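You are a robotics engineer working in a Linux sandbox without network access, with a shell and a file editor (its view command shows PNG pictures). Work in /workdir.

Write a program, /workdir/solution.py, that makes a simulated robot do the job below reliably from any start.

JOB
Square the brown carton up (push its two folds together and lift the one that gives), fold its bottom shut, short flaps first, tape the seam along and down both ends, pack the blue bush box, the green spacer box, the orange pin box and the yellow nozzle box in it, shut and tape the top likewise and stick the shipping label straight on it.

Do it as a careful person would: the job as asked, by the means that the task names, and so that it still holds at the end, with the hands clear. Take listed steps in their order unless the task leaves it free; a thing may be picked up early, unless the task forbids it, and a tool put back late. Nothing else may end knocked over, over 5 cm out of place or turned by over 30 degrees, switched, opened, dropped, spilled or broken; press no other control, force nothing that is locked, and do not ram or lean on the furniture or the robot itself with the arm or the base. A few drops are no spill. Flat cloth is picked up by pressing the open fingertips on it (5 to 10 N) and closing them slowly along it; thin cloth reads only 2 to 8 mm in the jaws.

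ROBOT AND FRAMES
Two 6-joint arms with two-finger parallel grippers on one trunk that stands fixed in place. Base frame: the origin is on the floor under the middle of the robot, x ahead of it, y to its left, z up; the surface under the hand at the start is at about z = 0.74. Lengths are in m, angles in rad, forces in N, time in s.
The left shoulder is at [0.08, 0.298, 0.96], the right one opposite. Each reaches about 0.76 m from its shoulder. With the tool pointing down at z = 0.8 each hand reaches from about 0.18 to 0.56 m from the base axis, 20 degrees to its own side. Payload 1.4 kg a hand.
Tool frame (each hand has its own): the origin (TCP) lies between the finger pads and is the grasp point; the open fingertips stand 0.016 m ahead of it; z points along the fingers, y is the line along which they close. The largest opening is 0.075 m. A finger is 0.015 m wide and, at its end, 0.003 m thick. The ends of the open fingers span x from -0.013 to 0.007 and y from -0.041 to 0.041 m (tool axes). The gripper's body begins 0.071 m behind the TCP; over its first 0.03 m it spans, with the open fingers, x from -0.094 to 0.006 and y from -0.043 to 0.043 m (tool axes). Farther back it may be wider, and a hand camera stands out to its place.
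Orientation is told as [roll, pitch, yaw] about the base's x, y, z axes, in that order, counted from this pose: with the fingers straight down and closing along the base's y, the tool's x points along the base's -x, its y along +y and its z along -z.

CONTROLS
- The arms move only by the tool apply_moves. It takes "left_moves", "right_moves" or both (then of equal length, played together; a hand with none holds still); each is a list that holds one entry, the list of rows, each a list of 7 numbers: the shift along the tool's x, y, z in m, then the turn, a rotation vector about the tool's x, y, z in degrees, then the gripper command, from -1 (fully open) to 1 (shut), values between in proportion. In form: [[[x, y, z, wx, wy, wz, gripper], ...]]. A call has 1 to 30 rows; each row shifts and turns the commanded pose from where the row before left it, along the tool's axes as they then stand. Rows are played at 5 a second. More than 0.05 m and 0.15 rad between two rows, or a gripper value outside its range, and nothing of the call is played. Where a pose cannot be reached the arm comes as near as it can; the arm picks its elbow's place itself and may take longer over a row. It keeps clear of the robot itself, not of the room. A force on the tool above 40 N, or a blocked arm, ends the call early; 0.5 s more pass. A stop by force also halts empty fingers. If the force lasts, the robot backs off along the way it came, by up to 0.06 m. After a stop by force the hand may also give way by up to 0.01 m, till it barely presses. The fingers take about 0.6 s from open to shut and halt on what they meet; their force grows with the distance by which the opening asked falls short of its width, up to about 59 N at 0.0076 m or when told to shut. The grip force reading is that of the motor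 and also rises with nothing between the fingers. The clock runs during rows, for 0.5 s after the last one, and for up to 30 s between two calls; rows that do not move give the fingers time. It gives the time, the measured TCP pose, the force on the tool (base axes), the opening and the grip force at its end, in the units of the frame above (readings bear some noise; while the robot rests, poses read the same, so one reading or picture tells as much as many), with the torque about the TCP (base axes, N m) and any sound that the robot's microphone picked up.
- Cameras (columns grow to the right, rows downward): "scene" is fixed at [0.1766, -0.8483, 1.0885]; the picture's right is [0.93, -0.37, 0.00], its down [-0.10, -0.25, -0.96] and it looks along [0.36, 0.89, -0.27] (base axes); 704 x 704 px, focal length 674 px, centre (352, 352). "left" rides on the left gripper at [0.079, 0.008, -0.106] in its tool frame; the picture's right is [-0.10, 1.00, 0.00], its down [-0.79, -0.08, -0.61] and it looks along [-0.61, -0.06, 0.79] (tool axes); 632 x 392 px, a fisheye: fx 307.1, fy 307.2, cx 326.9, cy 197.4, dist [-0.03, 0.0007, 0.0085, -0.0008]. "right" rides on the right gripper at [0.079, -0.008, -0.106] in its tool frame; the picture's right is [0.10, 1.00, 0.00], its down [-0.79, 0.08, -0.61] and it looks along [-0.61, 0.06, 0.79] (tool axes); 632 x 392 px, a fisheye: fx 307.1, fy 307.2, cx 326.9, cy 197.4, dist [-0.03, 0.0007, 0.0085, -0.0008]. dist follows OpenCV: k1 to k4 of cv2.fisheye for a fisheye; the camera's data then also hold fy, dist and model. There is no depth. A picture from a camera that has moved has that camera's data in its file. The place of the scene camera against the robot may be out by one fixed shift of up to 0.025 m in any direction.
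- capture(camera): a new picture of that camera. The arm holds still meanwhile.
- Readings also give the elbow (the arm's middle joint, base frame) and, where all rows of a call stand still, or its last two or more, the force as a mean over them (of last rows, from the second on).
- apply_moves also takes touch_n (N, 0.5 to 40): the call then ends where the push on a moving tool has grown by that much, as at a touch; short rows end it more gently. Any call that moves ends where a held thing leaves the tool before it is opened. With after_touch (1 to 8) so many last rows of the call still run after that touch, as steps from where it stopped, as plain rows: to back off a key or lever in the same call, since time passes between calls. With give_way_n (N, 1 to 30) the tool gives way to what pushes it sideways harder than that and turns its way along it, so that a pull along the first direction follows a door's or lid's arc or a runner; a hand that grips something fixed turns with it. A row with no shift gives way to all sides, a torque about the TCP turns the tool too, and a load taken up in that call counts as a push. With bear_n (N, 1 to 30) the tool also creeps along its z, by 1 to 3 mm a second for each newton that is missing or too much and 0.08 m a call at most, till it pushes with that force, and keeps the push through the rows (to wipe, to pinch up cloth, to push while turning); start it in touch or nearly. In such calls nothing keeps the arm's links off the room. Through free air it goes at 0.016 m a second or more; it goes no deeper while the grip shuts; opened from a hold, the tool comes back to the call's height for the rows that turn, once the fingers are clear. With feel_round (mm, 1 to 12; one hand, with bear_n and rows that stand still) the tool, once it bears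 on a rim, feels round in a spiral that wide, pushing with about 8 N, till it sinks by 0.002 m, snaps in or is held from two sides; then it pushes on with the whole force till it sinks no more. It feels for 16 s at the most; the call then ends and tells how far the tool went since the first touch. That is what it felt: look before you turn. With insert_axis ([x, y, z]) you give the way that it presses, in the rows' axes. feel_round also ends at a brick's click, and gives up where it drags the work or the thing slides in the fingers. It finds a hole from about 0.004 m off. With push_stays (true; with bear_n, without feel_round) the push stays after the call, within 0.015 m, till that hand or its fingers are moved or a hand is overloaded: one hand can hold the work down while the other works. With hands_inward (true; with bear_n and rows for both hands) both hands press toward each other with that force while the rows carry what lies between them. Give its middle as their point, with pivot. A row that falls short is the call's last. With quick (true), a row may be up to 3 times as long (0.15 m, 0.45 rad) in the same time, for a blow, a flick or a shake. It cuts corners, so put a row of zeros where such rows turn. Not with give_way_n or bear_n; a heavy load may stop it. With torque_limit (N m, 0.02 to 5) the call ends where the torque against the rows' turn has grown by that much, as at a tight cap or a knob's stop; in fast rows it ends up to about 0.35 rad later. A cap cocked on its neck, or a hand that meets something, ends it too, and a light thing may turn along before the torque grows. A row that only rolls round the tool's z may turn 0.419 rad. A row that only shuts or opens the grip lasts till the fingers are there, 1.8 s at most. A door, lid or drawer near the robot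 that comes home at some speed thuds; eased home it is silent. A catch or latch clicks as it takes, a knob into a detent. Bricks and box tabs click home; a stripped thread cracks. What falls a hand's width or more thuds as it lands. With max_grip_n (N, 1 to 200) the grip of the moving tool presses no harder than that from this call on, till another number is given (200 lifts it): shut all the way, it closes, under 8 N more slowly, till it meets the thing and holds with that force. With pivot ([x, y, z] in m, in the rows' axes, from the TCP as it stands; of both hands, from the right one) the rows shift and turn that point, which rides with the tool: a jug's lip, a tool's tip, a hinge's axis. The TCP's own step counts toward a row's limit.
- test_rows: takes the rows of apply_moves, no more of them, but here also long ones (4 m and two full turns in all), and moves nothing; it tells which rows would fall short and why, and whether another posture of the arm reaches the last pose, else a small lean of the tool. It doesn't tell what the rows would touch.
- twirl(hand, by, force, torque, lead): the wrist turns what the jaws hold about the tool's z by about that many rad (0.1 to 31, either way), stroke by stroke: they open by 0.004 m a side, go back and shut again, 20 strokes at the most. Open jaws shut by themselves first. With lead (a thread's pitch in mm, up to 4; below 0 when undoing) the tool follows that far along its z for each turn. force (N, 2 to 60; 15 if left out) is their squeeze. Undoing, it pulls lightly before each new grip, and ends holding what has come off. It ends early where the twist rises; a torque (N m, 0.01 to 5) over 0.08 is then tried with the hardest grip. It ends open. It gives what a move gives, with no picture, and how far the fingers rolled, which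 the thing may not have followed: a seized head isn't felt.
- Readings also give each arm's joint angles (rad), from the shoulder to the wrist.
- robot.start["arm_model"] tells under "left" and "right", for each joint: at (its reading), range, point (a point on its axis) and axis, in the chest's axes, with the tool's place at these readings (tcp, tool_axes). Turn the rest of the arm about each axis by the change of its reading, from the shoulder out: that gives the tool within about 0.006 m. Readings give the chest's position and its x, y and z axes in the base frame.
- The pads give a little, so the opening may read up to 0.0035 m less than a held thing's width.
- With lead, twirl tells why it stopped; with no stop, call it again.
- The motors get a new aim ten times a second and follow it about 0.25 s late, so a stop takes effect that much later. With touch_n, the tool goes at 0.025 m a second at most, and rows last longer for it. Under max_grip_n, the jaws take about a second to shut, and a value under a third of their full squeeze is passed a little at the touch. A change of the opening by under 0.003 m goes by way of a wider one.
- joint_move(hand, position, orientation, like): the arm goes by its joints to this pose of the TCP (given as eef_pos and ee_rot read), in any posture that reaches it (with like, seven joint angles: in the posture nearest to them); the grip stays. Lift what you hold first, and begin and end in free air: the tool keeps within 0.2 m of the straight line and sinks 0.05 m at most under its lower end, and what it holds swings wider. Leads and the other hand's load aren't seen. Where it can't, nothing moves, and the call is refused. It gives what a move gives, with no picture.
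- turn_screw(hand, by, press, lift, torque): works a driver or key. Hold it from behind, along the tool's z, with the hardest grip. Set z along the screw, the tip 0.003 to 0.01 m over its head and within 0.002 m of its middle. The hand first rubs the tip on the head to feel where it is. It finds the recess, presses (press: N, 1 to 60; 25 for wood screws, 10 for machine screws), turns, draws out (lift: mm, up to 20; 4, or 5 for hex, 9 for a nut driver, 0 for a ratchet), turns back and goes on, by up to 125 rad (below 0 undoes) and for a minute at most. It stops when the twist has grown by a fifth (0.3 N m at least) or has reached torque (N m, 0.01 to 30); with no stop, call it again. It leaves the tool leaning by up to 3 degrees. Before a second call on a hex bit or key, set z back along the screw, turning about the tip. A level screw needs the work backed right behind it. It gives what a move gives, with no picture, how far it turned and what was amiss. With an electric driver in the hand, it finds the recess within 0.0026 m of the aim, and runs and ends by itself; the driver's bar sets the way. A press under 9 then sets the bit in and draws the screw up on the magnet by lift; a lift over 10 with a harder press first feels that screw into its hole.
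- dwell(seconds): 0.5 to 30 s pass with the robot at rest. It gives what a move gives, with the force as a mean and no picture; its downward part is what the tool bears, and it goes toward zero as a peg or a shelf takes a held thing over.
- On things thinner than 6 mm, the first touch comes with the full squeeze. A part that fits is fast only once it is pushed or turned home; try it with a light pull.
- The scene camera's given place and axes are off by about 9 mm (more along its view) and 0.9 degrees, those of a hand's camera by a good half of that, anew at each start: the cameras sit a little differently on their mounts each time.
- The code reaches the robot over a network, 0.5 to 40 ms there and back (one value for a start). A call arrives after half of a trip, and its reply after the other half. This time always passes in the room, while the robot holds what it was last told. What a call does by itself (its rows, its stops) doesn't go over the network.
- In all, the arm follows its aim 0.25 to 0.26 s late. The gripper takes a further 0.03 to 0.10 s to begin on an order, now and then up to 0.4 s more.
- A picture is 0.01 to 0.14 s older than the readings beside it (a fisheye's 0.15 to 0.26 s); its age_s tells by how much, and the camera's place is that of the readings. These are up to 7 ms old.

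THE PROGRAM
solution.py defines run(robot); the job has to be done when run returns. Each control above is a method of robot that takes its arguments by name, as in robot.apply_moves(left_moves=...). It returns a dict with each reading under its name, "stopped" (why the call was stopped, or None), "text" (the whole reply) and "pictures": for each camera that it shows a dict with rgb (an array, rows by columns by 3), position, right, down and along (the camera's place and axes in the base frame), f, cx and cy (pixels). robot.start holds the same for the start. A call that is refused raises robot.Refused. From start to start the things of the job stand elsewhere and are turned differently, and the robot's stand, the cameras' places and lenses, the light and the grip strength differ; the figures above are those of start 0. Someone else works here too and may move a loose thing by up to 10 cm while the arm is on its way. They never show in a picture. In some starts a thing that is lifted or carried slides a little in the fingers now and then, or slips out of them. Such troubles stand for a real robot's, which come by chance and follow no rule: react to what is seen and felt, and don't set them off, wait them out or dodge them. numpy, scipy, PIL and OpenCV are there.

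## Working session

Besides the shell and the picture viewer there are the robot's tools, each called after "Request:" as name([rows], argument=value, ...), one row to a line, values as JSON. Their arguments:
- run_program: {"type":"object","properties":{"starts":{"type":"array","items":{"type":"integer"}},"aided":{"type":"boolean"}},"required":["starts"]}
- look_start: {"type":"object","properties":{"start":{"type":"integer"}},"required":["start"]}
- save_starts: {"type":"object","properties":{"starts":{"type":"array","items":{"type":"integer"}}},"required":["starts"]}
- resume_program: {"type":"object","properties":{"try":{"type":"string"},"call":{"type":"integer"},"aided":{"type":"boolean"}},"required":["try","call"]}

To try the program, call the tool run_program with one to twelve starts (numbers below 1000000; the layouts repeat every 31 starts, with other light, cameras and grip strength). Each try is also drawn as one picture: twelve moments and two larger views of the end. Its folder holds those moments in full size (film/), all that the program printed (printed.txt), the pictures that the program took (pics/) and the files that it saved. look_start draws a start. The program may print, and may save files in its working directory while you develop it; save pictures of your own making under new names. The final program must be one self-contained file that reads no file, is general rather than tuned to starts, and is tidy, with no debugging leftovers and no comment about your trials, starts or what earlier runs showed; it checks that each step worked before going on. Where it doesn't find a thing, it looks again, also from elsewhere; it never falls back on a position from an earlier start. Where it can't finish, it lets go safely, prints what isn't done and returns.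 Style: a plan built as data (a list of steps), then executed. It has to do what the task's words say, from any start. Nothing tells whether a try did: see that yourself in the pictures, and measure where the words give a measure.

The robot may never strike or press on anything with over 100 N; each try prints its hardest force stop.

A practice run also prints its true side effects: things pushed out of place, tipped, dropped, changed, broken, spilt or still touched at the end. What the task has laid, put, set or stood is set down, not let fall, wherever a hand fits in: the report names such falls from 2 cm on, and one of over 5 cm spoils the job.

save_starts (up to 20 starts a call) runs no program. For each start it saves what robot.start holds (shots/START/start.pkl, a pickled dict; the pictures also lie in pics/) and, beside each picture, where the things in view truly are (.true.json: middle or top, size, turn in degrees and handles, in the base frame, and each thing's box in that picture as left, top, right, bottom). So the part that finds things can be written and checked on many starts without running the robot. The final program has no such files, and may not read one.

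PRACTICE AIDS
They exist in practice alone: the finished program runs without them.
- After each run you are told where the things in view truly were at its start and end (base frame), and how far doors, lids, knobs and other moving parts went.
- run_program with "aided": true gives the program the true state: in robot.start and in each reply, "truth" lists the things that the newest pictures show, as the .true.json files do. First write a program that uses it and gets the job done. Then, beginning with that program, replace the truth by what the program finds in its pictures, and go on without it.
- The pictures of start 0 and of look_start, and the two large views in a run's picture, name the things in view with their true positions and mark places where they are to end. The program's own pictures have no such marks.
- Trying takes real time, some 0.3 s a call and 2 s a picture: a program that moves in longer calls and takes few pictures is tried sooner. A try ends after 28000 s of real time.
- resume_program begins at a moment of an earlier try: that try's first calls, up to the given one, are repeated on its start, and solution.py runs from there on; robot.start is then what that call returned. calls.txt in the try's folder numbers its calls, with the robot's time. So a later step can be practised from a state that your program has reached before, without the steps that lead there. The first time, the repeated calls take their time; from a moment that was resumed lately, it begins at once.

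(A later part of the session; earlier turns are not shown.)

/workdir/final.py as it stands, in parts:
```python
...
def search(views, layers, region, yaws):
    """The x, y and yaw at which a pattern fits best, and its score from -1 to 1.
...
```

Request:
run_program(starts=[1009,1040,1006,185,182,177], aided=true)

```text
start 1009: the program ran to its end; ended at 1315 s after 862 calls; force stops 0; side effects: none; picture: runs/109_start1009/film.png
truly, at the start (base frame, m): brown carton middle [0.448, -0.19, 0.742], turned -62.0 degrees; blue bush box middle [0.32, 0.007, 0.759], turned -47.0 degrees; brown carton inside top [0.409, -0.211, 0.828], turned -62.0 degrees; green spacer box middle [0.341, 0.112, 0.757], turned -100.0 degrees; orange pin box middle [0.432, 0.05, 0.755], turned -172.0 degrees; yellow nozzle box middle [0.633, -0.106, 0.758], turned 93.0 degrees; shipping label middle [0.55, 0.047, 0.815], turned -77.0 degrees; brown carton left bottom flap middle [0.352, -0.202, 0.749], turned to 0.0 degrees (shut 90.0, open 0.0); brown carton front bottom flap middle [0.365, -0.235, 0.742], turned to 0.0 degrees (shut 90.0, open 0.0); brown carton left wall middle [0.431, -0.159, 0.749], turned to 2.0 degrees (shut 90.0, open 0.0); brown carton back bottom flap middle [0.446, -0.384, 0.752], turned to 0.0 degrees (shut 90.0, open 0.0); notes bin middle [0.47, 0.265, 0.802], turned -90.0 degrees; brown carton left top flap middle [0.511, -0.117, 0.749], turned to 0.0 degrees (shut 90.0, open 0.0); brown carton front top flap middle [0.531, -0.146, 0.742], turned to 0.0 degrees (shut 90.0, open 0.0); brown carton back wall middle [0.528, -0.34, 0.752], turned to 178.0 degrees (shut 90.0, open 0.0); brown carton right bottom flap middle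 [0.466, -0.414, 0.745], turned to -0.0 degrees (shut 90.0, open 0.0)
truly, at the end (base frame, m): brown carton middle [0.375, -0.217, 0.792], turned 154.0 degrees; shipping label middle [0.393, -0.171, 0.845], turned -117.0 degrees; brown carton front top flap middle [0.393, -0.178, 0.843], turned to 90.2 degrees (shut 90.0, open 0.0); brown carton right top flap middle [0.34, -0.103, 0.835], turned to 96.1 degrees (shut 90.0, open 0.0); notes bin middle [0.47, 0.265, 0.802], turned -90.0 degrees; brown carton left top flap middle [0.481, -0.173, 0.839], turned to 89.9 degrees (shut 90.0, open 0.0); brown carton back top flap middle [0.427, -0.098, 0.843], turned to 90.1 degrees (shut 90.0, open 0.0); brown carton right wall middle [0.301, -0.085, 0.792], turned to 88.4 degrees (shut 90.0, open 0.0); brown carton front bottom flap middle [0.393, -0.178, 0.742], turned to 90.0 degrees (shut 90.0, open 0.0); brown carton left wall middle [0.52, -0.191, 0.792], turned to 88.4 degrees (shut 90.0, open 0.0); brown carton back wall middle [0.446, -0.059, 0.792], turned to 91.6 degrees (shut 90.0, open 0.0); red tape gun middle [0.428, -0.656, 0.769], turned 4.0 degrees
truly, parts that move: brown carton left bottom flap turns from 90 (shut) to 0 (open) degrees: 0 at the start, 0 to 161.8 on the way, 89.7 at the end; brown carton front bottom flap turns from 90 (shut) to 0 (open) degrees: 0 at the start, -2 to 90.3 on the way, 90 at the end; brown carton left wall turns from 90 (shut) to 0 (open) degrees: 2 at the start, 2 to 135 on the way, 88.4 at the end; brown carton back bottom flap turns from 90 (shut) to 0 (open) degrees: 0 at the start, -1.6 to 90.3 on the way, 90 at the end; brown carton left top flap turns from 90 (shut) to 0 (open) degrees: 0 at the start, 0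 to 99.2 on the way, 89.9 at the end; brown carton front top flap turns from 90 (shut) to 0 (open) degrees: 0 at the start, -1.3 to 90.3 on the way, 90.2 at the end; brown carton back wall turns from 90 (shut) to 0 (open) degrees: 178 at the start, 45 to 178 on the way, 91.6 at the end; brown carton right bottom flap turns from 90 (shut) to 0 (open) degrees: -0 at the start, -0 to 102.6 on the way, 89.7 at the end
0#21 1#68 2#98 3#117 4#128 5#224 6#316 7#356 8#367 9#386 10#404 11#423 12#446 13#542 NOT TAPED NOT TAPED   NOTE #797 t1189 lay_gun:171>travel:78 heard: thud stopped in row 12 (right hand): the held thing left the tool
14#817 15#828 16#857 17#862 DONE 862 [393 -171 845] [-1 -35 5] [76 114 0] y-0.2 t0 [0.845, 0.845] tip [-334 358 165] w74.7

start 1040: the program ran to its end; ended at 1291 s after 844 calls; force stops 0; side effects: none; picture: runs/109_start1040/film.png
truly, at the start (base frame, m): brown carton middle [0.448, -0.19, 0.742], turned -62.0 degrees; blue bush box middle [0.32, 0.007, 0.759], turned -47.0 degrees; brown carton inside top [0.409, -0.211, 0.828], turned -62.0 degrees; green spacer box middle [0.341, 0.112, 0.757], turned -100.0 degrees; orange pin box middle [0.432, 0.05, 0.755], turned -172.0 degrees; yellow nozzle box middle [0.633, -0.106, 0.758], turned 93.0 degrees; shipping label middle [0.55, 0.047, 0.815], turned -77.0 degrees; brown carton front bottom flap middle [0.365, -0.235, 0.742], turned to 0.0 degrees (shut 90.0, open 0.0); brown carton left bottom flap middle [0.352, -0.202, 0.749], turned to 0.0 degrees (shut 90.0, open 0.0); brown carton back bottom flap middle [0.446, -0.384, 0.752], turned to 0.0 degrees (shut 90.0, open 0.0); brown carton left wall middle [0.431, -0.159, 0.749], turned to 2.0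 degrees (shut 90.0, open 0.0); brown carton right bottom flap middle [0.466, -0.414, 0.745], turned to -0.0 degrees (shut 90.0, open 0.0); brown carton back wall middle [0.528, -0.34, 0.752], turned to 178.0 degrees (shut 90.0, open 0.0); brown carton right wall middle [0.545, -0.371, 0.745], turned to 2.0 degrees (shut 90.0, open 0.0); brown carton left top flap middle [0.511, -0.117, 0.749], turned to 0.0 degrees (shut 90.0, open 0.0); brown carton front top flap middle [0.531, -0.146, 0.742], turned to 0.0 degrees (shut 90.0, open 0.0)
truly, at the end (base frame, m): brown carton middle [0.377, -0.214, 0.792], turned 156.0 degrees; brown carton inside top [0.413, -0.134, 0.748], turned 156.0 degrees; shipping label middle [0.396, -0.17, 0.845], turned -114.0 degrees; brown carton front top flap middle [0.395, -0.174, 0.843], turned to 90.2 degrees (shut 90.0, open 0.0); brown carton right top flap middle [0.339, -0.101, 0.836], turned to 94.1 degrees (shut 90.0, open 0.0); notes bin middle [0.47, 0.268, 0.802], turned -91.0 degrees; brown carton left top flap middle [0.482, -0.166, 0.839], turned to 89.9 degrees (shut 90.0, open 0.0); brown carton back top flap middle [0.426, -0.093, 0.843], turned to 90.1 degrees (shut 90.0, open 0.0); brown carton right wall middle [0.299, -0.084, 0.792], turned to 88.4 degrees (shut 90.0, open 0.0); brown carton front bottom flap middle [0.395, -0.174, 0.742], turned to 90.0 degrees (shut 90.0, open 0.0); brown carton left wall middle [0.522, -0.183, 0.792], turned to 88.4 degrees (shut 90.0, open 0.0); brown carton back wall middle [0.444, -0.053, 0.792], turned to 91.6 degrees (shut 90.0, open 0.0); red tape gun middle [0.429, -0.654, 0.769], turned 3.0 degrees
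truly, parts that move: brown carton front bottom flap turns from 90 (shut) to 0 (open) degrees: 0 at the start, -3.1 to 90.3 on the way, 90 at the end; brown carton left bottom flap turns from 90 (shut) to 0 (open) degrees: 0 at the start, 0 to 159 on the way, 89.7 at the end; brown carton back bottom flap turns from 90 (shut) to 0 (open) degrees: 0 at the start, -3.3 to 90.3 on the way, 90 at the end; brown carton left wall turns from 90 (shut) to 0 (open) degrees: 2 at the start, 2 to 135 on the way, 88.4 at the end; brown carton right bottom flap turns from 90 (shut) to 0 (open) degrees: -0 at the start, -0 to 101.2 on the way, 89.8 at the end; brown carton back wall turns from 90 (shut) to 0 (open) degrees: 178 at the start, 45 to 178 on the way, 91.6 at the end; brown carton right wall turns from 90 (shut) to 0 (open) degrees: 2 at the start, 2 to 135 on the way, 88.4 at the end; brown carton left top flap turns from 90 (shut) to 0 (open) degrees: 0 at the start, -0.3 to 98.6 on the way, 89.9 at the end
0#21 1#57 2#86 3#105 4#116 5#222 6#314 7#354 8#365 9#384 10#402 11#420 12#438 13#534 NOT TAPED NOT TAPED 14#799 15#810 16#839 17#844 DONE 844 [396 -170 845] [3 -37 5] [76 114 0] y0.1 t0 [0.845, 0.845] tip [-315 367 156] w75.0

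start 1006: the program ran to its end; ended at 1019 s after 650 calls; force stops 0; side effects: none; picture: runs/109_start1006/film.png
truly, at the start (base frame, m): brown carton middle [0.426, -0.139, 0.742], turned -89.0 degrees; blue bush box middle [0.473, 0.153, 0.759], turned -14.0 degrees; brown carton inside top [0.382, -0.14, 0.828], turned -89.0 degrees; green spacer box middle [0.35, 0.15, 0.757], turned -68.0 degrees; orange pin box middle [0.386, 0.06, 0.755], turned 106.0 degrees; yellow nozzle box middle [0.675, -0.017, 0.758], turned -102.0 degrees; shipping label middle [0.635, 0.121, 0.815], turned -62.0 degrees; brown carton left bottom flap middle [0.336, -0.105, 0.749], turned to 0.0 degrees (shut 90.0, open 0.0); brown carton front bottom flap middle [0.333, -0.14, 0.742], turned to 0.0 degrees (shut 90.0, open 0.0); brown carton left wall middle [0.426, -0.104, 0.749], turned to 2.0 degrees (shut 90.0, open 0.0); brown carton back bottom flap middle [0.335, -0.31, 0.752], turned to 0.0 degrees (shut 90.0, open 0.0); brown carton left top flap middle [0.516, -0.102, 0.749], turned to 0.0 degrees (shut 90.0, open 0.0); brown carton back wall middle [0.429, -0.309, 0.752], turned to 178.0 degrees (shut 90.0, open 0.0); brown carton front top flap middle [0.52, -0.137, 0.742], turned to 0.0 degrees (shut 90.0, open 0.0); brown carton right bottom flap middle [0.34, -0.345, 0.745], turned to -0.0 degrees (shut 90.0, open 0.0); brown carton right wall middle [0.429, -0.344, 0.745], turned to 2.0 degrees (shut 90.0, open 0.0)
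truly, at the end (base frame, m): brown carton middle [0.391, -0.197, 0.792], turned 156.0 degrees; shipping label middle [0.412, -0.154, 0.845], turned -115.0 degrees; brown carton front top flap middle [0.409, -0.157, 0.843], turned to 90.1 degrees (shut 90.0, open 0.0); brown carton right top flap middle [0.355, -0.086, 0.836], turned to 94.4 degrees (shut 90.0, open 0.0); brown carton left top flap middle [0.499, -0.149, 0.839], turned to 89.9 degrees (shut 90.0, open 0.0); brown carton right wall middle [0.316, -0.068, 0.792], turned to 90.5 degrees (shut 90.0, open 0.0); brown carton back top flap middle [0.446, -0.078, 0.843], turned to 90.1 degrees (shut 90.0, open 0.0); brown carton front bottom flap middle [0.409, -0.157, 0.742], turned to 90.0 degrees (shut 90.0, open 0.0); notes bin middle [0.52, 0.315, 0.802], turned -90.0 degrees; brown carton left wall middle [0.539, -0.167, 0.792], turned to 90.5 degrees (shut 90.0, open 0.0); red tape gun middle [0.479, -0.559, 0.769], turned 3.0 degrees; brown carton back bottom flap middle [0.446, -0.078, 0.742], turned to 90.0 degrees (shut 90.0, open 0.0); brown carton back wall middle [0.463, -0.039, 0.792], turned to 89.5 degrees (shut 90.0, open 0.0)
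truly, parts that move: brown carton left bottom flap turns from 90 (shut) to 0 (open) degrees: 0 at the start, 0 to 160.7 on the way, 89.7 at the end; brown carton front bottom flap turns from 90 (shut) to 0 (open) degrees: 0 at the start, -2.8 to 90.3 on the way, 90 at the end; brown carton left wall turns from 90 (shut) to 0 (open) degrees: 2 at the start, 2 to 135 on the way, 90.5 at the end; brown carton back bottom flap turns from 90 (shut) to 0 (open) degrees: 0 at the start, -2.1 to 90.3 on the way, 90 at the end; brown carton left top flap turns from 90 (shut) to 0 (open) degrees: 0 at the start, -0.2 to 96.8 on the way, 89.9 at the end; brown carton back wall turns from 90 (shut) to 0 (open) degrees: 178 at the start, 45 to 178 on the way, 89.5 at the end; brown carton front top flap turns from 90 (shut) to 0 (open) degrees: 0 at the start, -2.3 to 90.3 on the way, 90.1 at the end; brown carton right bottom flap turns from 90 (shut) to 0 (open) degrees: -0 at the start, -0 to 99.1 on the way, 89.7 at the end
0#21 1#47 2#76 3#96 4#107 5#213 6#306 7#342 8#343 9#362 10#392 11#410 12#428 13#524 14#605 15#616 16#645 17#650 DONE 650 [412 -154 845] [7 -26 5] [76 114 0] y0.0 t0 [0.845, 0.845] tip [-322 352 166] w75.0

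start 185: the program ran to its end; ended at 996 s after 648 calls; force stops 0; side effects: none; picture: runs/109_start185/film.png
truly, at the start (base frame, m): brown carton middle [0.438, -0.189, 0.742], turned -80.0 degrees; blue bush box middle [0.371, 0.037, 0.759], turned -40.0 degrees; brown carton inside top [0.394, -0.197, 0.828], turned -80.0 degrees; green spacer box middle [0.5, 0.005, 0.757], turned 61.0 degrees; orange pin box middle [0.593, -0.016, 0.755], turned 180.0 degrees; yellow nozzle box middle [0.51, 0.101, 0.758], turned -166.0 degrees; shipping label middle [0.714, 0.073, 0.815], turned -69.0 degrees; brown carton left bottom flap middle [0.344, -0.17, 0.749], turned to 0.0 degrees (shut 90.0, open 0.0); brown carton front bottom flap middle [0.346, -0.205, 0.742], turned to 0.0 degrees (shut 90.0, open 0.0); brown carton left wall middle [0.432, -0.154, 0.749], turned to 2.0 degrees (shut 90.0, open 0.0); brown carton back bottom flap middle [0.375, -0.372, 0.752], turned to 0.0 degrees (shut 90.0, open 0.0); brown carton back wall middle [0.468, -0.356, 0.752], turned to 178.0 degrees (shut 90.0, open 0.0); brown carton right bottom flap middle [0.385, -0.406, 0.745], turned to -0.0 degrees (shut 90.0, open 0.0); brown carton left top flap middle [0.521, -0.139, 0.749], turned to 0.0 degrees (shut 90.0, open 0.0); brown carton front top flap middle [0.531, -0.173, 0.742], turned to 0.0 degrees (shut 90.0, open 0.0); brown carton right wall middle [0.474, -0.391, 0.745], turned to 2.0 degrees (shut 90.0, open 0.0)
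truly, at the end (base frame, m): brown carton middle [0.385, -0.212, 0.792], turned 156.0 degrees; brown carton inside top [0.42, -0.132, 0.748], turned 156.0 degrees; shipping label middle [0.396, -0.179, 0.845], turned -114.0 degrees; brown carton front top flap middle [0.402, -0.172, 0.843], turned to 90.1 degrees (shut 90.0, open 0.0); brown carton right top flap middle [0.346, -0.1, 0.832], turned to 99.0 degrees (shut 90.0, open 0.0); brown carton left top flap middle [0.49, -0.164, 0.839], turned to 89.8 degrees (shut 90.0, open 0.0); brown carton right wall middle [0.307, -0.083, 0.792], turned to 89.0 degrees (shut 90.0, open 0.0); brown carton back top flap middle [0.434, -0.091, 0.843], turned to 90.1 degrees (shut 90.0, open 0.0); brown carton left wall middle [0.53, -0.18, 0.792], turned to 89.0 degrees (shut 90.0, open 0.0); brown carton back bottom flap middle [0.434, -0.091, 0.742], turned to 90.0 degrees (shut 90.0, open 0.0); brown carton back wall middle [0.452, -0.052, 0.792], turned to 91.0 degrees (shut 90.0, open 0.0); notes bin middle [0.57, 0.265, 0.802], turned -90.0 degrees; red tape gun middle [0.535, -0.579, 0.769], turned 18.0 degrees
truly, parts that move: brown carton left bottom flap turns from 90 (shut) to 0 (open) degrees: 0 at the start, 0 to 164 on the way, 89.7 at the end; brown carton front bottom flap turns from 90 (shut) to 0 (open) degrees: 0 at the start, -1.5 to 90.3 on the way, 90 at the end; brown carton left wall turns from 90 (shut) to 0 (open) degrees: 2 at the start, 2 to 135 on the way, 89 at the end; brown carton back bottom flap turns from 90 (shut) to 0 (open) degrees: 0 at the start, -0.3 to 90.3 on the way, 90 at the end; brown carton back wall turns from 90 (shut) to 0 (open) degrees: 178 at the start, 45 to 178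 on the way, 91 at the end; brown carton right bottom flap turns from 90 (shut) to 0 (open) degrees: -0 at the start, -0 to 99.6 on the way, 89.7 at the end; brown carton left top flap turns from 90 (shut) to 0 (open) degrees: 0 at the start, 0 to 98.2 on the way, 89.8 at the end; brown carton front top flap turns from 90 (shut) to 0 (open) degrees: 0 at the start, -0.3 to 90.3 on the way, 90.1 at the end
0#21 1#55 2#84 3#103 4#114 5#210 6#302 7#340 8#351 9#370 10#389 11#407 12#426 13#522 14#603 15#614 16#643 17#648 DONE 648 [396 -179 845] [0 -41 5] [76 114 0] y0.0 t0 [0.845, 0.845] tip [-321 372 168] w74.8

start 182: the program ran to its end; ended at 988 s after 634 calls; force stops 0; side effects: none; picture: runs/109_start182/film.png
truly, at the start (base frame, m): blue bush box middle [0.284, 0.082, 0.759], turned -174.0 degrees; brown carton inside top [0.447, -0.143, 0.828], turned -98.0 degrees; green spacer box middle [0.271, 0.262, 0.757], turned -12.0 degrees; orange pin box middle [0.448, 0.053, 0.755], turned -95.0 degrees; yellow nozzle box middle [0.495, 0.163, 0.758], turned 65.0 degrees; shipping label middle [0.604, 0.065, 0.815], turned -77.0 degrees; brown carton left bottom flap middle [0.407, -0.102, 0.749], turned to 0.0 degrees (shut 90.0, open 0.0); brown carton front bottom flap middle [0.398, -0.136, 0.742], turned to 0.0 degrees (shut 90.0, open 0.0); brown carton back bottom flap middle [0.374, -0.304, 0.752], turned to 0.0 degrees (shut 90.0, open 0.0); brown carton left wall middle [0.496, -0.115, 0.749], turned to 2.0 degrees (shut 90.0, open 0.0); brown carton right bottom flap middle [0.373, -0.34, 0.745], turned to -0.0 degrees (shut 90.0, open 0.0); brown carton back wall middle [0.467, -0.318, 0.752], turned to 178.0 degrees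 (shut 90.0, open 0.0); notes bin middle [0.47, 0.315, 0.802], turned -90.0 degrees; brown carton right wall middle [0.462, -0.353, 0.745], turned to 2.0 degrees (shut 90.0, open 0.0); brown carton left top flap middle [0.585, -0.128, 0.749], turned to 0.0 degrees (shut 90.0, open 0.0); brown carton front top flap middle [0.584, -0.163, 0.742], turned to 0.0 degrees (shut 90.0, open 0.0)
truly, at the end (base frame, m): brown carton middle [0.377, -0.206, 0.792], turned 153.0 degrees; shipping label middle [0.392, -0.16, 0.845], turned -118.0 degrees; brown carton front top flap middle [0.396, -0.168, 0.843], turned to 90.2 degrees (shut 90.0, open 0.0); brown carton right top flap middle [0.344, -0.091, 0.834], turned to 97.3 degrees (shut 90.0, open 0.0); notes bin middle [0.47, 0.315, 0.802], turned -90.0 degrees; brown carton left top flap middle [0.484, -0.164, 0.839], turned to 89.9 degrees (shut 90.0, open 0.0); brown carton back top flap middle [0.432, -0.088, 0.843], turned to 90.1 degrees (shut 90.0, open 0.0); brown carton right wall middle [0.305, -0.073, 0.792], turned to 88.4 degrees (shut 90.0, open 0.0); brown carton front bottom flap middle [0.396, -0.168, 0.742], turned to 90.0 degrees (shut 90.0, open 0.0); brown carton left wall middle [0.523, -0.182, 0.792], turned to 88.4 degrees (shut 90.0, open 0.0); brown carton back wall middle [0.451, -0.049, 0.792], turned to 91.6 degrees (shut 90.0, open 0.0); red tape gun middle [0.471, -0.592, 0.769], turned 1.0 degrees
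truly, parts that move: brown carton left bottom flap turns from 90 (shut) to 0 (open) degrees: 0 at the start, 0 to 160.3 on the way, 89.7 at the end; brown carton front bottom flap turns from 90 (shut) to 0 (open) degrees: 0 at the start, -1.5 to 90.3 on the way, 90 at the end; brown carton back bottom flap turns from 90 (shut) to 0 (open) degrees: 0 at the start, -0.1 to 90.3 on the way, 90 at the end; brown carton left wall turns from 90 (shut) to 0 (open) degrees: 2 at the start, 2 to 135 on the way, 88.4 at the end; brown carton right bottom flap turns from 90 (shut) to 0 (open) degrees: -0 at the start, -0 to 103.6 on the way, 89.7 at the end; brown carton back wall turns from 90 (shut) to 0 (open) degrees: 178 at the start, 45 to 178 on the way, 91.6 at the end; brown carton right wall turns from 90 (shut) to 0 (open) degrees: 2 at the start, 2 to 135 on the way, 88.4 at the end; brown carton left top flap turns from 90 (shut) to 0 (open) degrees: 0 at the start, 0 to 99.2 on the way, 89.9 at the end
0#21 1#22 2#51 3#71 4#82 5#178 6#270 7#311 8#322 9#340   NOTE #348 t572 pack:39>travel:78 heard: thud stopped in row 18 (left hand): the held thing left the tool
10#375 11#393 12#412 13#508 14#589 15#600 16#629 17#634 DONE 634 [392 -160 845] [-7 -33 5] [76 114 0] y-0.4 t0 [0.845, 0.845] tip [-336 344 167] w74.9

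start 177: the program ran to its end; ended at 1573 s after 1048 calls; force stops 0; side effects: none; picture: runs/109_start177/film.png
truly, at the start (base frame, m): blue bush box middle [0.431, 0.242, 0.759], turned 151.0 degrees; brown carton inside top [0.432, -0.206, 0.828], turned -79.0 degrees; green spacer box middle [0.573, 0.008, 0.757], turned 175.0 degrees; orange pin box middle [0.557, 0.134, 0.755], turned 170.0 degrees; yellow nozzle box middle [0.737, -0.049, 0.758], turned 84.0 degrees; shipping label middle [0.726, 0.076, 0.815], turned -96.0 degrees; brown carton left bottom flap middle [0.381, -0.18, 0.749], turned to 0.0 degrees (shut 90.0, open 0.0); brown carton front bottom flap middle [0.384, -0.215, 0.742], turned to 0.0 degrees (shut 90.0, open 0.0); brown carton left wall middle [0.469, -0.163, 0.749], turned to 2.0 degrees (shut 90.0, open 0.0); brown carton back bottom flap middle [0.415, -0.382, 0.752], turned to 0.0 degrees (shut 90.0, open 0.0); brown carton left top flap middle [0.558, -0.146, 0.749], turned to 0.0 degrees (shut 90.0, open 0.0); brown carton front top flap middle [0.568, -0.18, 0.742], turned to 0.0 degrees (shut 90.0, open 0.0); brown carton right bottom flap middle [0.426, -0.416, 0.745], turned to -0.0 degrees (shut 90.0, open 0.0); brown carton back wall middle [0.508, -0.365, 0.752], turned to 178.0 degrees (shut 90.0, open 0.0); brown carton right wall middle [0.514, -0.399, 0.745], turned to 2.0 degrees (shut 90.0, open 0.0)
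truly, at the end (base frame, m): brown carton middle [0.431, -0.159, 0.792], turned 153.0 degrees; shipping label middle [0.454, -0.114, 0.845], turned -117.0 degrees; brown carton front top flap middle [0.451, -0.121, 0.843], turned to 90.2 degrees (shut 90.0, open 0.0); brown carton right top flap middle [0.399, -0.046, 0.836], turned to 94.0 degrees (shut 90.0, open 0.0); brown carton left top flap middle [0.54, -0.117, 0.839], turned to 89.9 degrees (shut 90.0, open 0.0); brown carton right wall middle [0.361, -0.026, 0.792], turned to 89.2 degrees (shut 90.0, open 0.0); brown carton front bottom flap middle [0.451, -0.121, 0.742], turned to 90.0 degrees (shut 90.0, open 0.0); brown carton back top flap middle [0.488, -0.042, 0.843], turned to 90.1 degrees (shut 90.0, open 0.0); notes bin middle [0.62, 0.265, 0.802], turned -90.0 degrees; brown carton left wall middle [0.578, -0.136, 0.792], turned to 89.2 degrees (shut 90.0, open 0.0)
truly, parts that move: brown carton left bottom flap turns from 90 (shut) to 0 (open) degrees: 0 at the start, 0 to 158.6 on the way, 89.7 at the end; brown carton front bottom flap turns from 90 (shut) to 0 (open) degrees: 0 at the start, -5.5 to 90.3 on the way, 90 at the end; brown carton left wall turns from 90 (shut) to 0 (open) degrees: 2 at the start, 2 to 135 on the way, 89.2 at the end; brown carton back bottom flap turns from 90 (shut) to 0 (open) degrees: 0 at the start, -0.2 to 90.3 on the way, 90 at the end; brown carton left top flap turns from 90 (shut) to 0 (open) degrees: 0 at the start, 0 to 101.4 on the way, 89.9 at the end; brown carton front top flap turns from 90 (shut) to 0 (open) degrees: 0 at the start, -1.6 to 90.3 on the way, 90.2 at the end; brown carton right bottom flap turns from 90 (shut) to 0 (open)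 degrees: -0 at the start, -0 to 105.5 on the way, 89.7 at the end; brown carton back wall turns from 90 (shut) to 0 (open) degrees: 178 at the start, 45 to 178 on the way, 90.8 at the end
0#21 1#59 2#98 3#117 4#138 5#234 NOT TAPED 6#418 7#456 8#467 9#486 10#504 11#523 12#542 13#638 NOT TAPED   NOTE #799 t1182 lay_strip:283>roll_tape:251 heard: snap, rip
NOT TAPED NOT TAPED 14#1003 15#1014 16#1043 17#1048 DONE 1048 [454 -114 845] [4 -32 5] [76 114 0] y-0.8 t0 [0.845, 0.845] tip [-351 284 167] w74.8
```

```bash
cd /workdir; python3 te.py -1 109; cat > t3.py <<'EOF'
import sys,json,re,glob
for d in sorted(sum([glob.glob('runs/%s*'%r) for r in sys.argv[1:]],[])):
    L=open(d+'/log.txt').read().split('\n'); cur=[]; G={int(l.split()[0]):l for l in open(d+'/gun.txt')}
    for l in L:
        if l.startswith('=='): st=int(l.split()[1])
        if re.search(r'lay_strip:28[3-9]>roll_tape',l): cur.append(l)
        elif cur:
            o=''
            for i,l in enumerate(cur):
                g=G[int(l.split()[0][1:])]; m=re.search(r'true\[(.*?)\] s(\S+) h(\S+) t(\S+) c\[(.*?)\]',g)
                if i>=4 and i%2==0 and i<len(cur)-3 and m:
                    t=list(map(int,m[1].split())); c=list(map(int,m[5].split()))
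                    o+=' %d,%d%s'%(t[0]-c[0],t[2],'R' if 'rip' in g else ' '); last='y%d s%s h%s t%s cx%d'%(t[1]-c[1]-87,m[2],m[3],m[4],c[0])
                elif 'heard' in l: o+='[%d%s]'%(i,''.join(w[0] for w in l.split('heard: ')[1].split()))
            print(d.split('start')[1],st,o,last)
            cur=[]
EOF
python3 t3.py 109
```

```text
1006 6  -138,-21R -138,-20  -140,-15R -140,-25R -140,-33  -141,-43R -140,-49  -139,-56 [21s] y-6 s1 h2 t52 cx21
1006 14  -135,-18R -135,-18  -136,-13R -135,-24R -135,-31  -136,-37  -139,-45  -138,-54 [21s] y-19 s2 h-3 t51 cx5
1009 6  -133,-20R -133,-19  -135,-14R -134,-24R -134,-33  -134,-40R -134,-48  -134,-56 [21s] y-7 s-1 h-1 t52 cx7
1009 14  -139,-15R -138,-13  -138,-9  -138,-20R -139,-27  -139,-34  -140,-42  -141,-49 [21s] y-22 s2 h-6 t51 cx-1
1009 14  -138,-14R -138,-15R -138,-8R -139,-20R -139,-27  -140,-37  -139,-41  -141,-50 [21s] y-21 s2 h-5 t51 cx-2
1009 14  -137,-13R -138,-15R -138,-9R -139,-21R -139,-28  -140,-34  -139,-44  -139,-50 [21s] y-16 s2 h-4 t51 cx-1
1040 6  -133,-13R -134,-14  -134,-9  -134,-20R -136,-29  -134,-34R -135,-44  -134,-50 [21s] y-13 s0 h-3 t52 cx4
1040 14  -137,-15R -137,-15R -138,-9R -137,-18R -137,-26  -138,-34  -139,-41  -139,-48 [21s] y-21 s3 h-6 t51 cx-2
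1040 14  -140,-15R -139,-14R -140,-9  -139,-18R -139,-27  -140,-35  -140,-39  -140,-49 [21s] y-21 s2 h-5 t51 cx-1
1040 14  -138,-12R -138,-12  -138,-8  -139,-18  -139,-26  -139,-34  -138,-40  -138,-47 [21s] y-22 s3 h-6 t52 cx-2
177 6  -134,-15  -134,-14  -135,-14R -134,-25R -135,-34  -135,-40  -134,-47  -136,-57 [21s] y-10 s-0 h-2 t51 cx3
177 6  -134,-14  -134,-14R -134,-12R -136,-25R -134,-32  -135,-41R -135,-47  -136,-55 [21s] y-8 s-0 h-1 t51 cx3
177 14  -138,-15  -139,-14  -137,-12  -137,-25  -137,-31  -138,-37  -139,-46  -138,-53  y-31 s3 h-6 t51 cx3
177 14  -138,-13  -138,-13  -137,-15R -136,-23  -137,-31  -136,-39R -138,-47R -138,-54 [21s] y-14 s0 h-2 t51 cx3
177 14  -138,-13  -137,-13  -137,-16R -138,-23  -138,-32  -137,-39  -138,-47  -138,-53 [21s] y-22 s2 h-5 t51 cx3
177 14 [1s] -138,-14  -137,-12  -137,-13R -138,-26  -137,-30  -137,-40  -137,-46  -138,-50 [21s] y-30 s3 h-7 t51 cx3
182 6  -133,-13R -135,-14R -136,-10R -136,-20R -136,-27  -138,-34  -137,-43R -137,-50 [21s] y-8 s-0 h0 t53 cx7
182 14  -138,-16R -140,-14R -139,-9  -138,-17R -139,-26  -140,-36R -141,-44  -139,-48 [21s] y-17 s1 h-3 t52 cx-3
185 6  -137,-16R -137,-17  -138,-10R -138,-20R -138,-28  -138,-35R -138,-47  -140,-52 [21s] y-16 s1 h-0 t52 cx12
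185 14  -138,-17R -140,-15  -141,-10R -139,-19R -140,-27  -141,-35R -140,-43  -140,-50 [21s] y-19 s2 h-4 t52 cx0multiprocessing.pool.RemoteTraceback: 
"""
Traceback (most recent call last):
  File "/workdir/te.py", line 16, in one
    X=[loadview(d+'/v%03d.pkl'%c) for c in calls]; V=[x[0] for x in X]; job.sight=X[-1][1]; job.bench.stand(K,SHUT)
                                                                                  ~^^^^
IndexError: list index out of range
"""

The above exception was the direct cause of the following exception:

Traceback (most recent call last):
  File "/workdir/te.py", line 27, in <module>
    I=sum(Pool(6).map(one,sorted(sum([glob.glob('runs/%s_*'%r) for r in sys.argv[2:]],[]))),[])
          ~~~~~~~~~~~^^^^^^^^^^^^^^^^^^^^^^^^^^^^^^^^^^^^^^^^^^^^^^^^^^^^^^^^^^^^^^^^^^^^^^
IndexError: list index out of range
```

View /workdir/m.png

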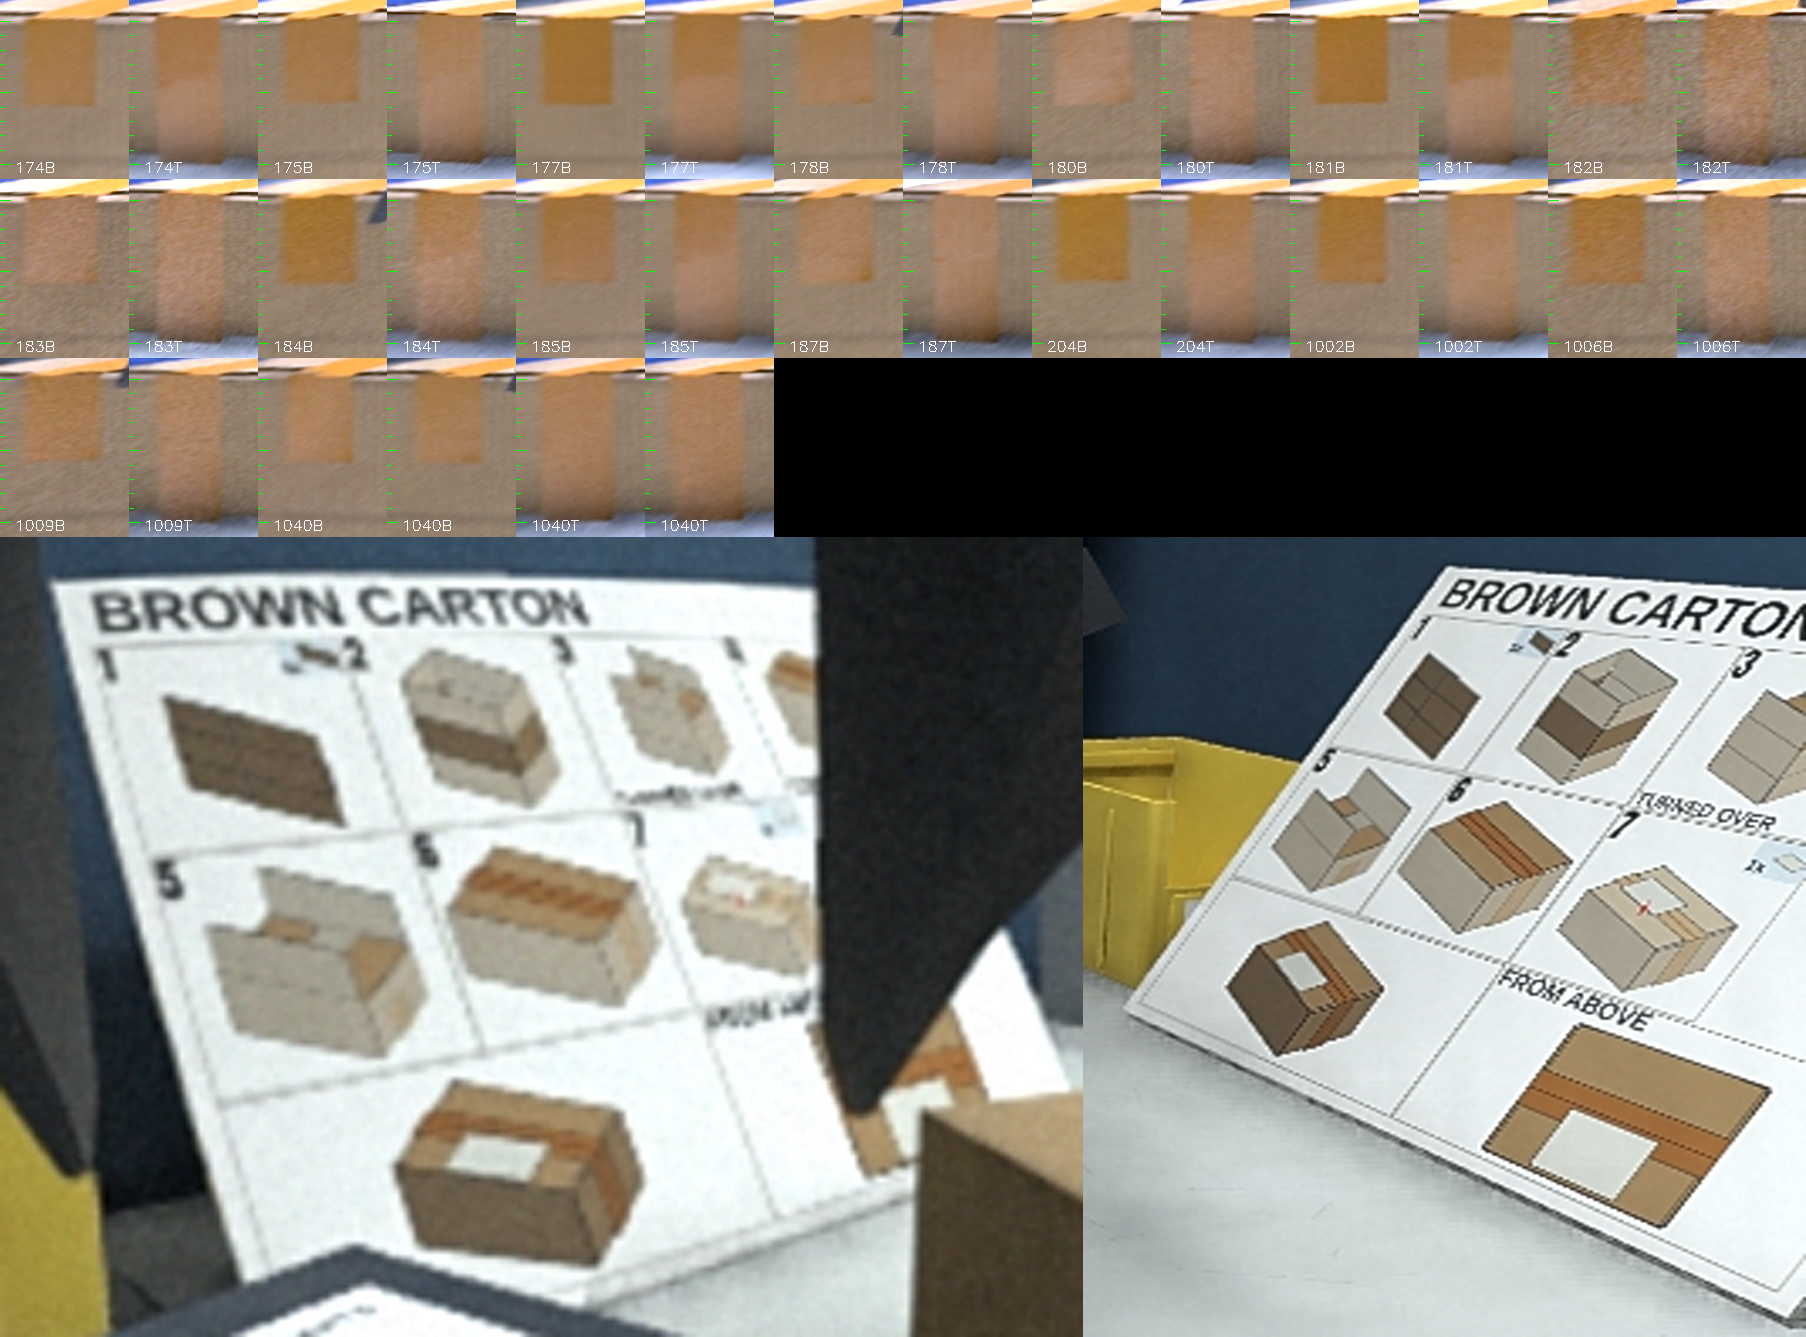

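```bash
cd /workdir && awk '$1>640 && $1<715' runs/109_start177/gun.txt | awk 'NR%3==0 || (NR>26&&NR<37)' | sed 's/heard: //'; echo; awk '$1>542 && $1<620' runs/109_start1009/gun.txt | awk 'NR%3==0'| sed 's/heard: //'; grep -h 'fit red\|fit dark.*\] \[[-0-9.]*\] a' runs/109_start177/log.txt | tail -0; grep -A1 'seen_grip.*scene' runs/109_start177/log.txt | grep fit; grep -A1 'seen_grip.*scene' runs/109_start1009/log.txt | grep fit
```

```text
652 r[143 -9 -39] true[140 -17 -43] s3 h-1 t2 c[3 -88 -47]  E[0 0 0]
655 r[137 -9 -32] true[138 -16 -36] s2 h-1 t3 c[3 -88 -47]  E[-5 -1 0]
658 r[137 -9 1] true[140 -20 -4] s3 h1 t3 c[3 -88 -47]  E[-5 -1 1]
661 r[133 -9 37] true[130 -18 33] s3 h-0 t9 c[3 -88 -47]  E[0 0 -1]
666 r[111 -9 18] true[109 -17 17] s3 h-0 t13 c[3 -88 -47]  E[1 2 -11]
669 r[78 -9 19] true[78 -17 17] s2 h-1 t17 c[3 -88 -47]  E[-1 -3 -5]
672 r[28 -10 19] true[28 -17 17] s2 h-2 t16 c[3 -88 -47]  E[-1 -2 -5]
676 r[-21 -10 19] true[-20 -18 17] s2 h-3 t25 c[3 -88 -47]  E[-2 -1 -5]
679 r[-71 -11 20] true[-70 -19 17] s3 h-2 t36 c[3 -88 -47]  E[0 1 -8]
680 r[-86 -12 20] true[-86 -20 17] s2 h-4 t39 c[3 -88 -47]  E[0 1 -9]
681 r[-101 -13 20] true[-98 -22 19] s3 h-3 t43 c[3 -88 -47]  E[-1 1 -7]
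682 r[-116 -14 20] true[-114 -24 18] s3 h-5 t47 c[3 -88 -47]  E[2 3 -11]
686 r[-131 -9 34] true[-133 -19 28] s2 h-3 t47 c[3 -88 -47]  E[2 1 -2]
687 r[-170 -10 26] true[-171 -18 21] s2 h-2 t51 c[3 -88 -47]  E[3 2 -3]
688 r[-167 -10 -10] true[-166 -18 -15] s1 h-3 t55 c[3 -88 -47]  E[2 1 -1]
689 r[-156 -11 -12] true[-158 -18 -17] s1 h-3 t55 c[3 -88 -47]  E[5 5 -4]
690 r[-132 -13 -10] true[-135 -22 -15] s2 h-3 t56 c[3 -88 -47]  E[3 1 -2]
691 r[-144 -8 -13] true[-144 -16 -18] s1 h-3 t55 c[3 -88 -47]  E[0 -1 0]
694 r[-129 -6 -6] true[-134 -14 -12] s1 h-3 t55 c[3 -88 -47]  E[9 3 -4]
697 r[-145 -11 -25] true[-148 -24 -32] s2 h-4 t53 c[3 -88 -47]  E[2 1 -1]
700 r[-128 -8 -31] true[-135 -25 -37] s2 h-5 t54 c[3 -88 -47]  E[8 2 -3]
703 r[-146 -9 -47] true[-148 -31 -52] s3 h-6 t51 c[3 -88 -47]  E[2 1 -2]
706 r[-185 -9 -3] true[-191 -33 -6] s6 h-3 t19 c[3 -88 -47]  E[0 0 -1]

555 r[142 2 -38] true[139 -3 -41] s-1 h-1 t2 c[-1 -85 -47]  E[0 0 -1]
558 r[132 1 -35] true[132 -5 -36] s-1 h1 t3 c[-1 -85 -47]  E[-5 -3 2]
561 r[131 0 1] true[135 -5 -1] s-1 h-0 t4 c[-1 -85 -47]  E[-5 -1 1]
564 r[136 2 36] true[134 -4 34] s-1 h-0 t10 c[-1 -85 -47]  E[0 -1 0]
569 r[112 4 16] true[111 -1 17] s-1 h-0 t14 c[-1 -85 -47]  E[1 1 -9]
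572 r[77 2 17] true[76 -4 17] s-1 h-1 t17 c[-1 -85 -47] rip E[-1 -2 -5]
575 r[28 1 17] true[27 -3 17] s-1 h-1 t16 c[-1 -85 -47] rip E[-1 -1 -5]
579 r[-19 3 17] true[-21 -2 17] s-1 h-1 t24 c[-1 -85 -47]  E[-1 -1 -6]
582 r[-69 1 18] true[-68 -5 17] s0 h0 t35 c[-1 -85 -47] rip E[0 0 -7]
585 r[-117 2 18] true[-113 -4 18] s0 h0 t47 c[-1 -85 -47]  E[-1 -1 -6]
591 r[-168 0 -12] true[-166 -5 -14] s-0 h0 t55 c[-1 -85 -47]  E[4 4 -2]
594 r[-142 3 -13] true[-141 -3 -14] s-0 h1 t55 c[-1 -85 -47]  E[0 0 0]
597 r[-137 2 -6] true[-139 -4 -9] s-1 h-0 t55 c[-1 -85 -47]  E[11 5 -5]
600 r[-142 1 -25] true[-141 -8 -28] s-0 h-0 t55 c[-1 -85 -47]  E[0 -1 0]
603 r[-136 -2 -31] true[-140 -17 -34] s1 h-4 t54 c[-1 -85 -47]  E[8 1 -3]
606 r[-144 -1 -46] true[-144 -20 -47] s2 h-5 t51 c[-1 -85 -47]  E[1 1 -1]
609 r[-186 7 -1] true[-191 -12 -5] s2 h-3 t19 c[-1 -85 -47]  E[1 3 -5]
   fit red [5 0] [0.393] a0.77 n118
   fit red [1 0] [-0.491] a0.78 n118
   fit red [2 0] [-0.863] a0.76 n114
   fit red [1 0] [0.048] a0.80 n113
   fit red [4 0] [-2.55] a0.69 n90
   fit red [1 0] [-0.105] a0.71 n93
   fit red [2 0] [-2.42] a0.70 n89
   fit red [2 0] [1.916] a0.80 n87
   fit red [0 0] [-3.253] a0.72 n84
   fit red [1 0] [1.108] a0.75 n79
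   fit red [7 0] [-2.496] a0.72 n89
   fit red [1 0] [0.243] a0.75 n87
   fit red [6 -1] [0.348] a0.66 n188
   fit red [1 0] [-0.063] a0.66 n158
   fit red [3 0] [0.34] a0.70 n123
   fit red [0 0] [0.185] a0.72 n128
   fit red [5 0] [-0.007] a0.76 n124
   fit red [0 0] [0.337] a0.76 n126
   fit red [2 0] [0.017] a0.76 n119
   fit red [1 0] [0.083] a0.76 n128
```

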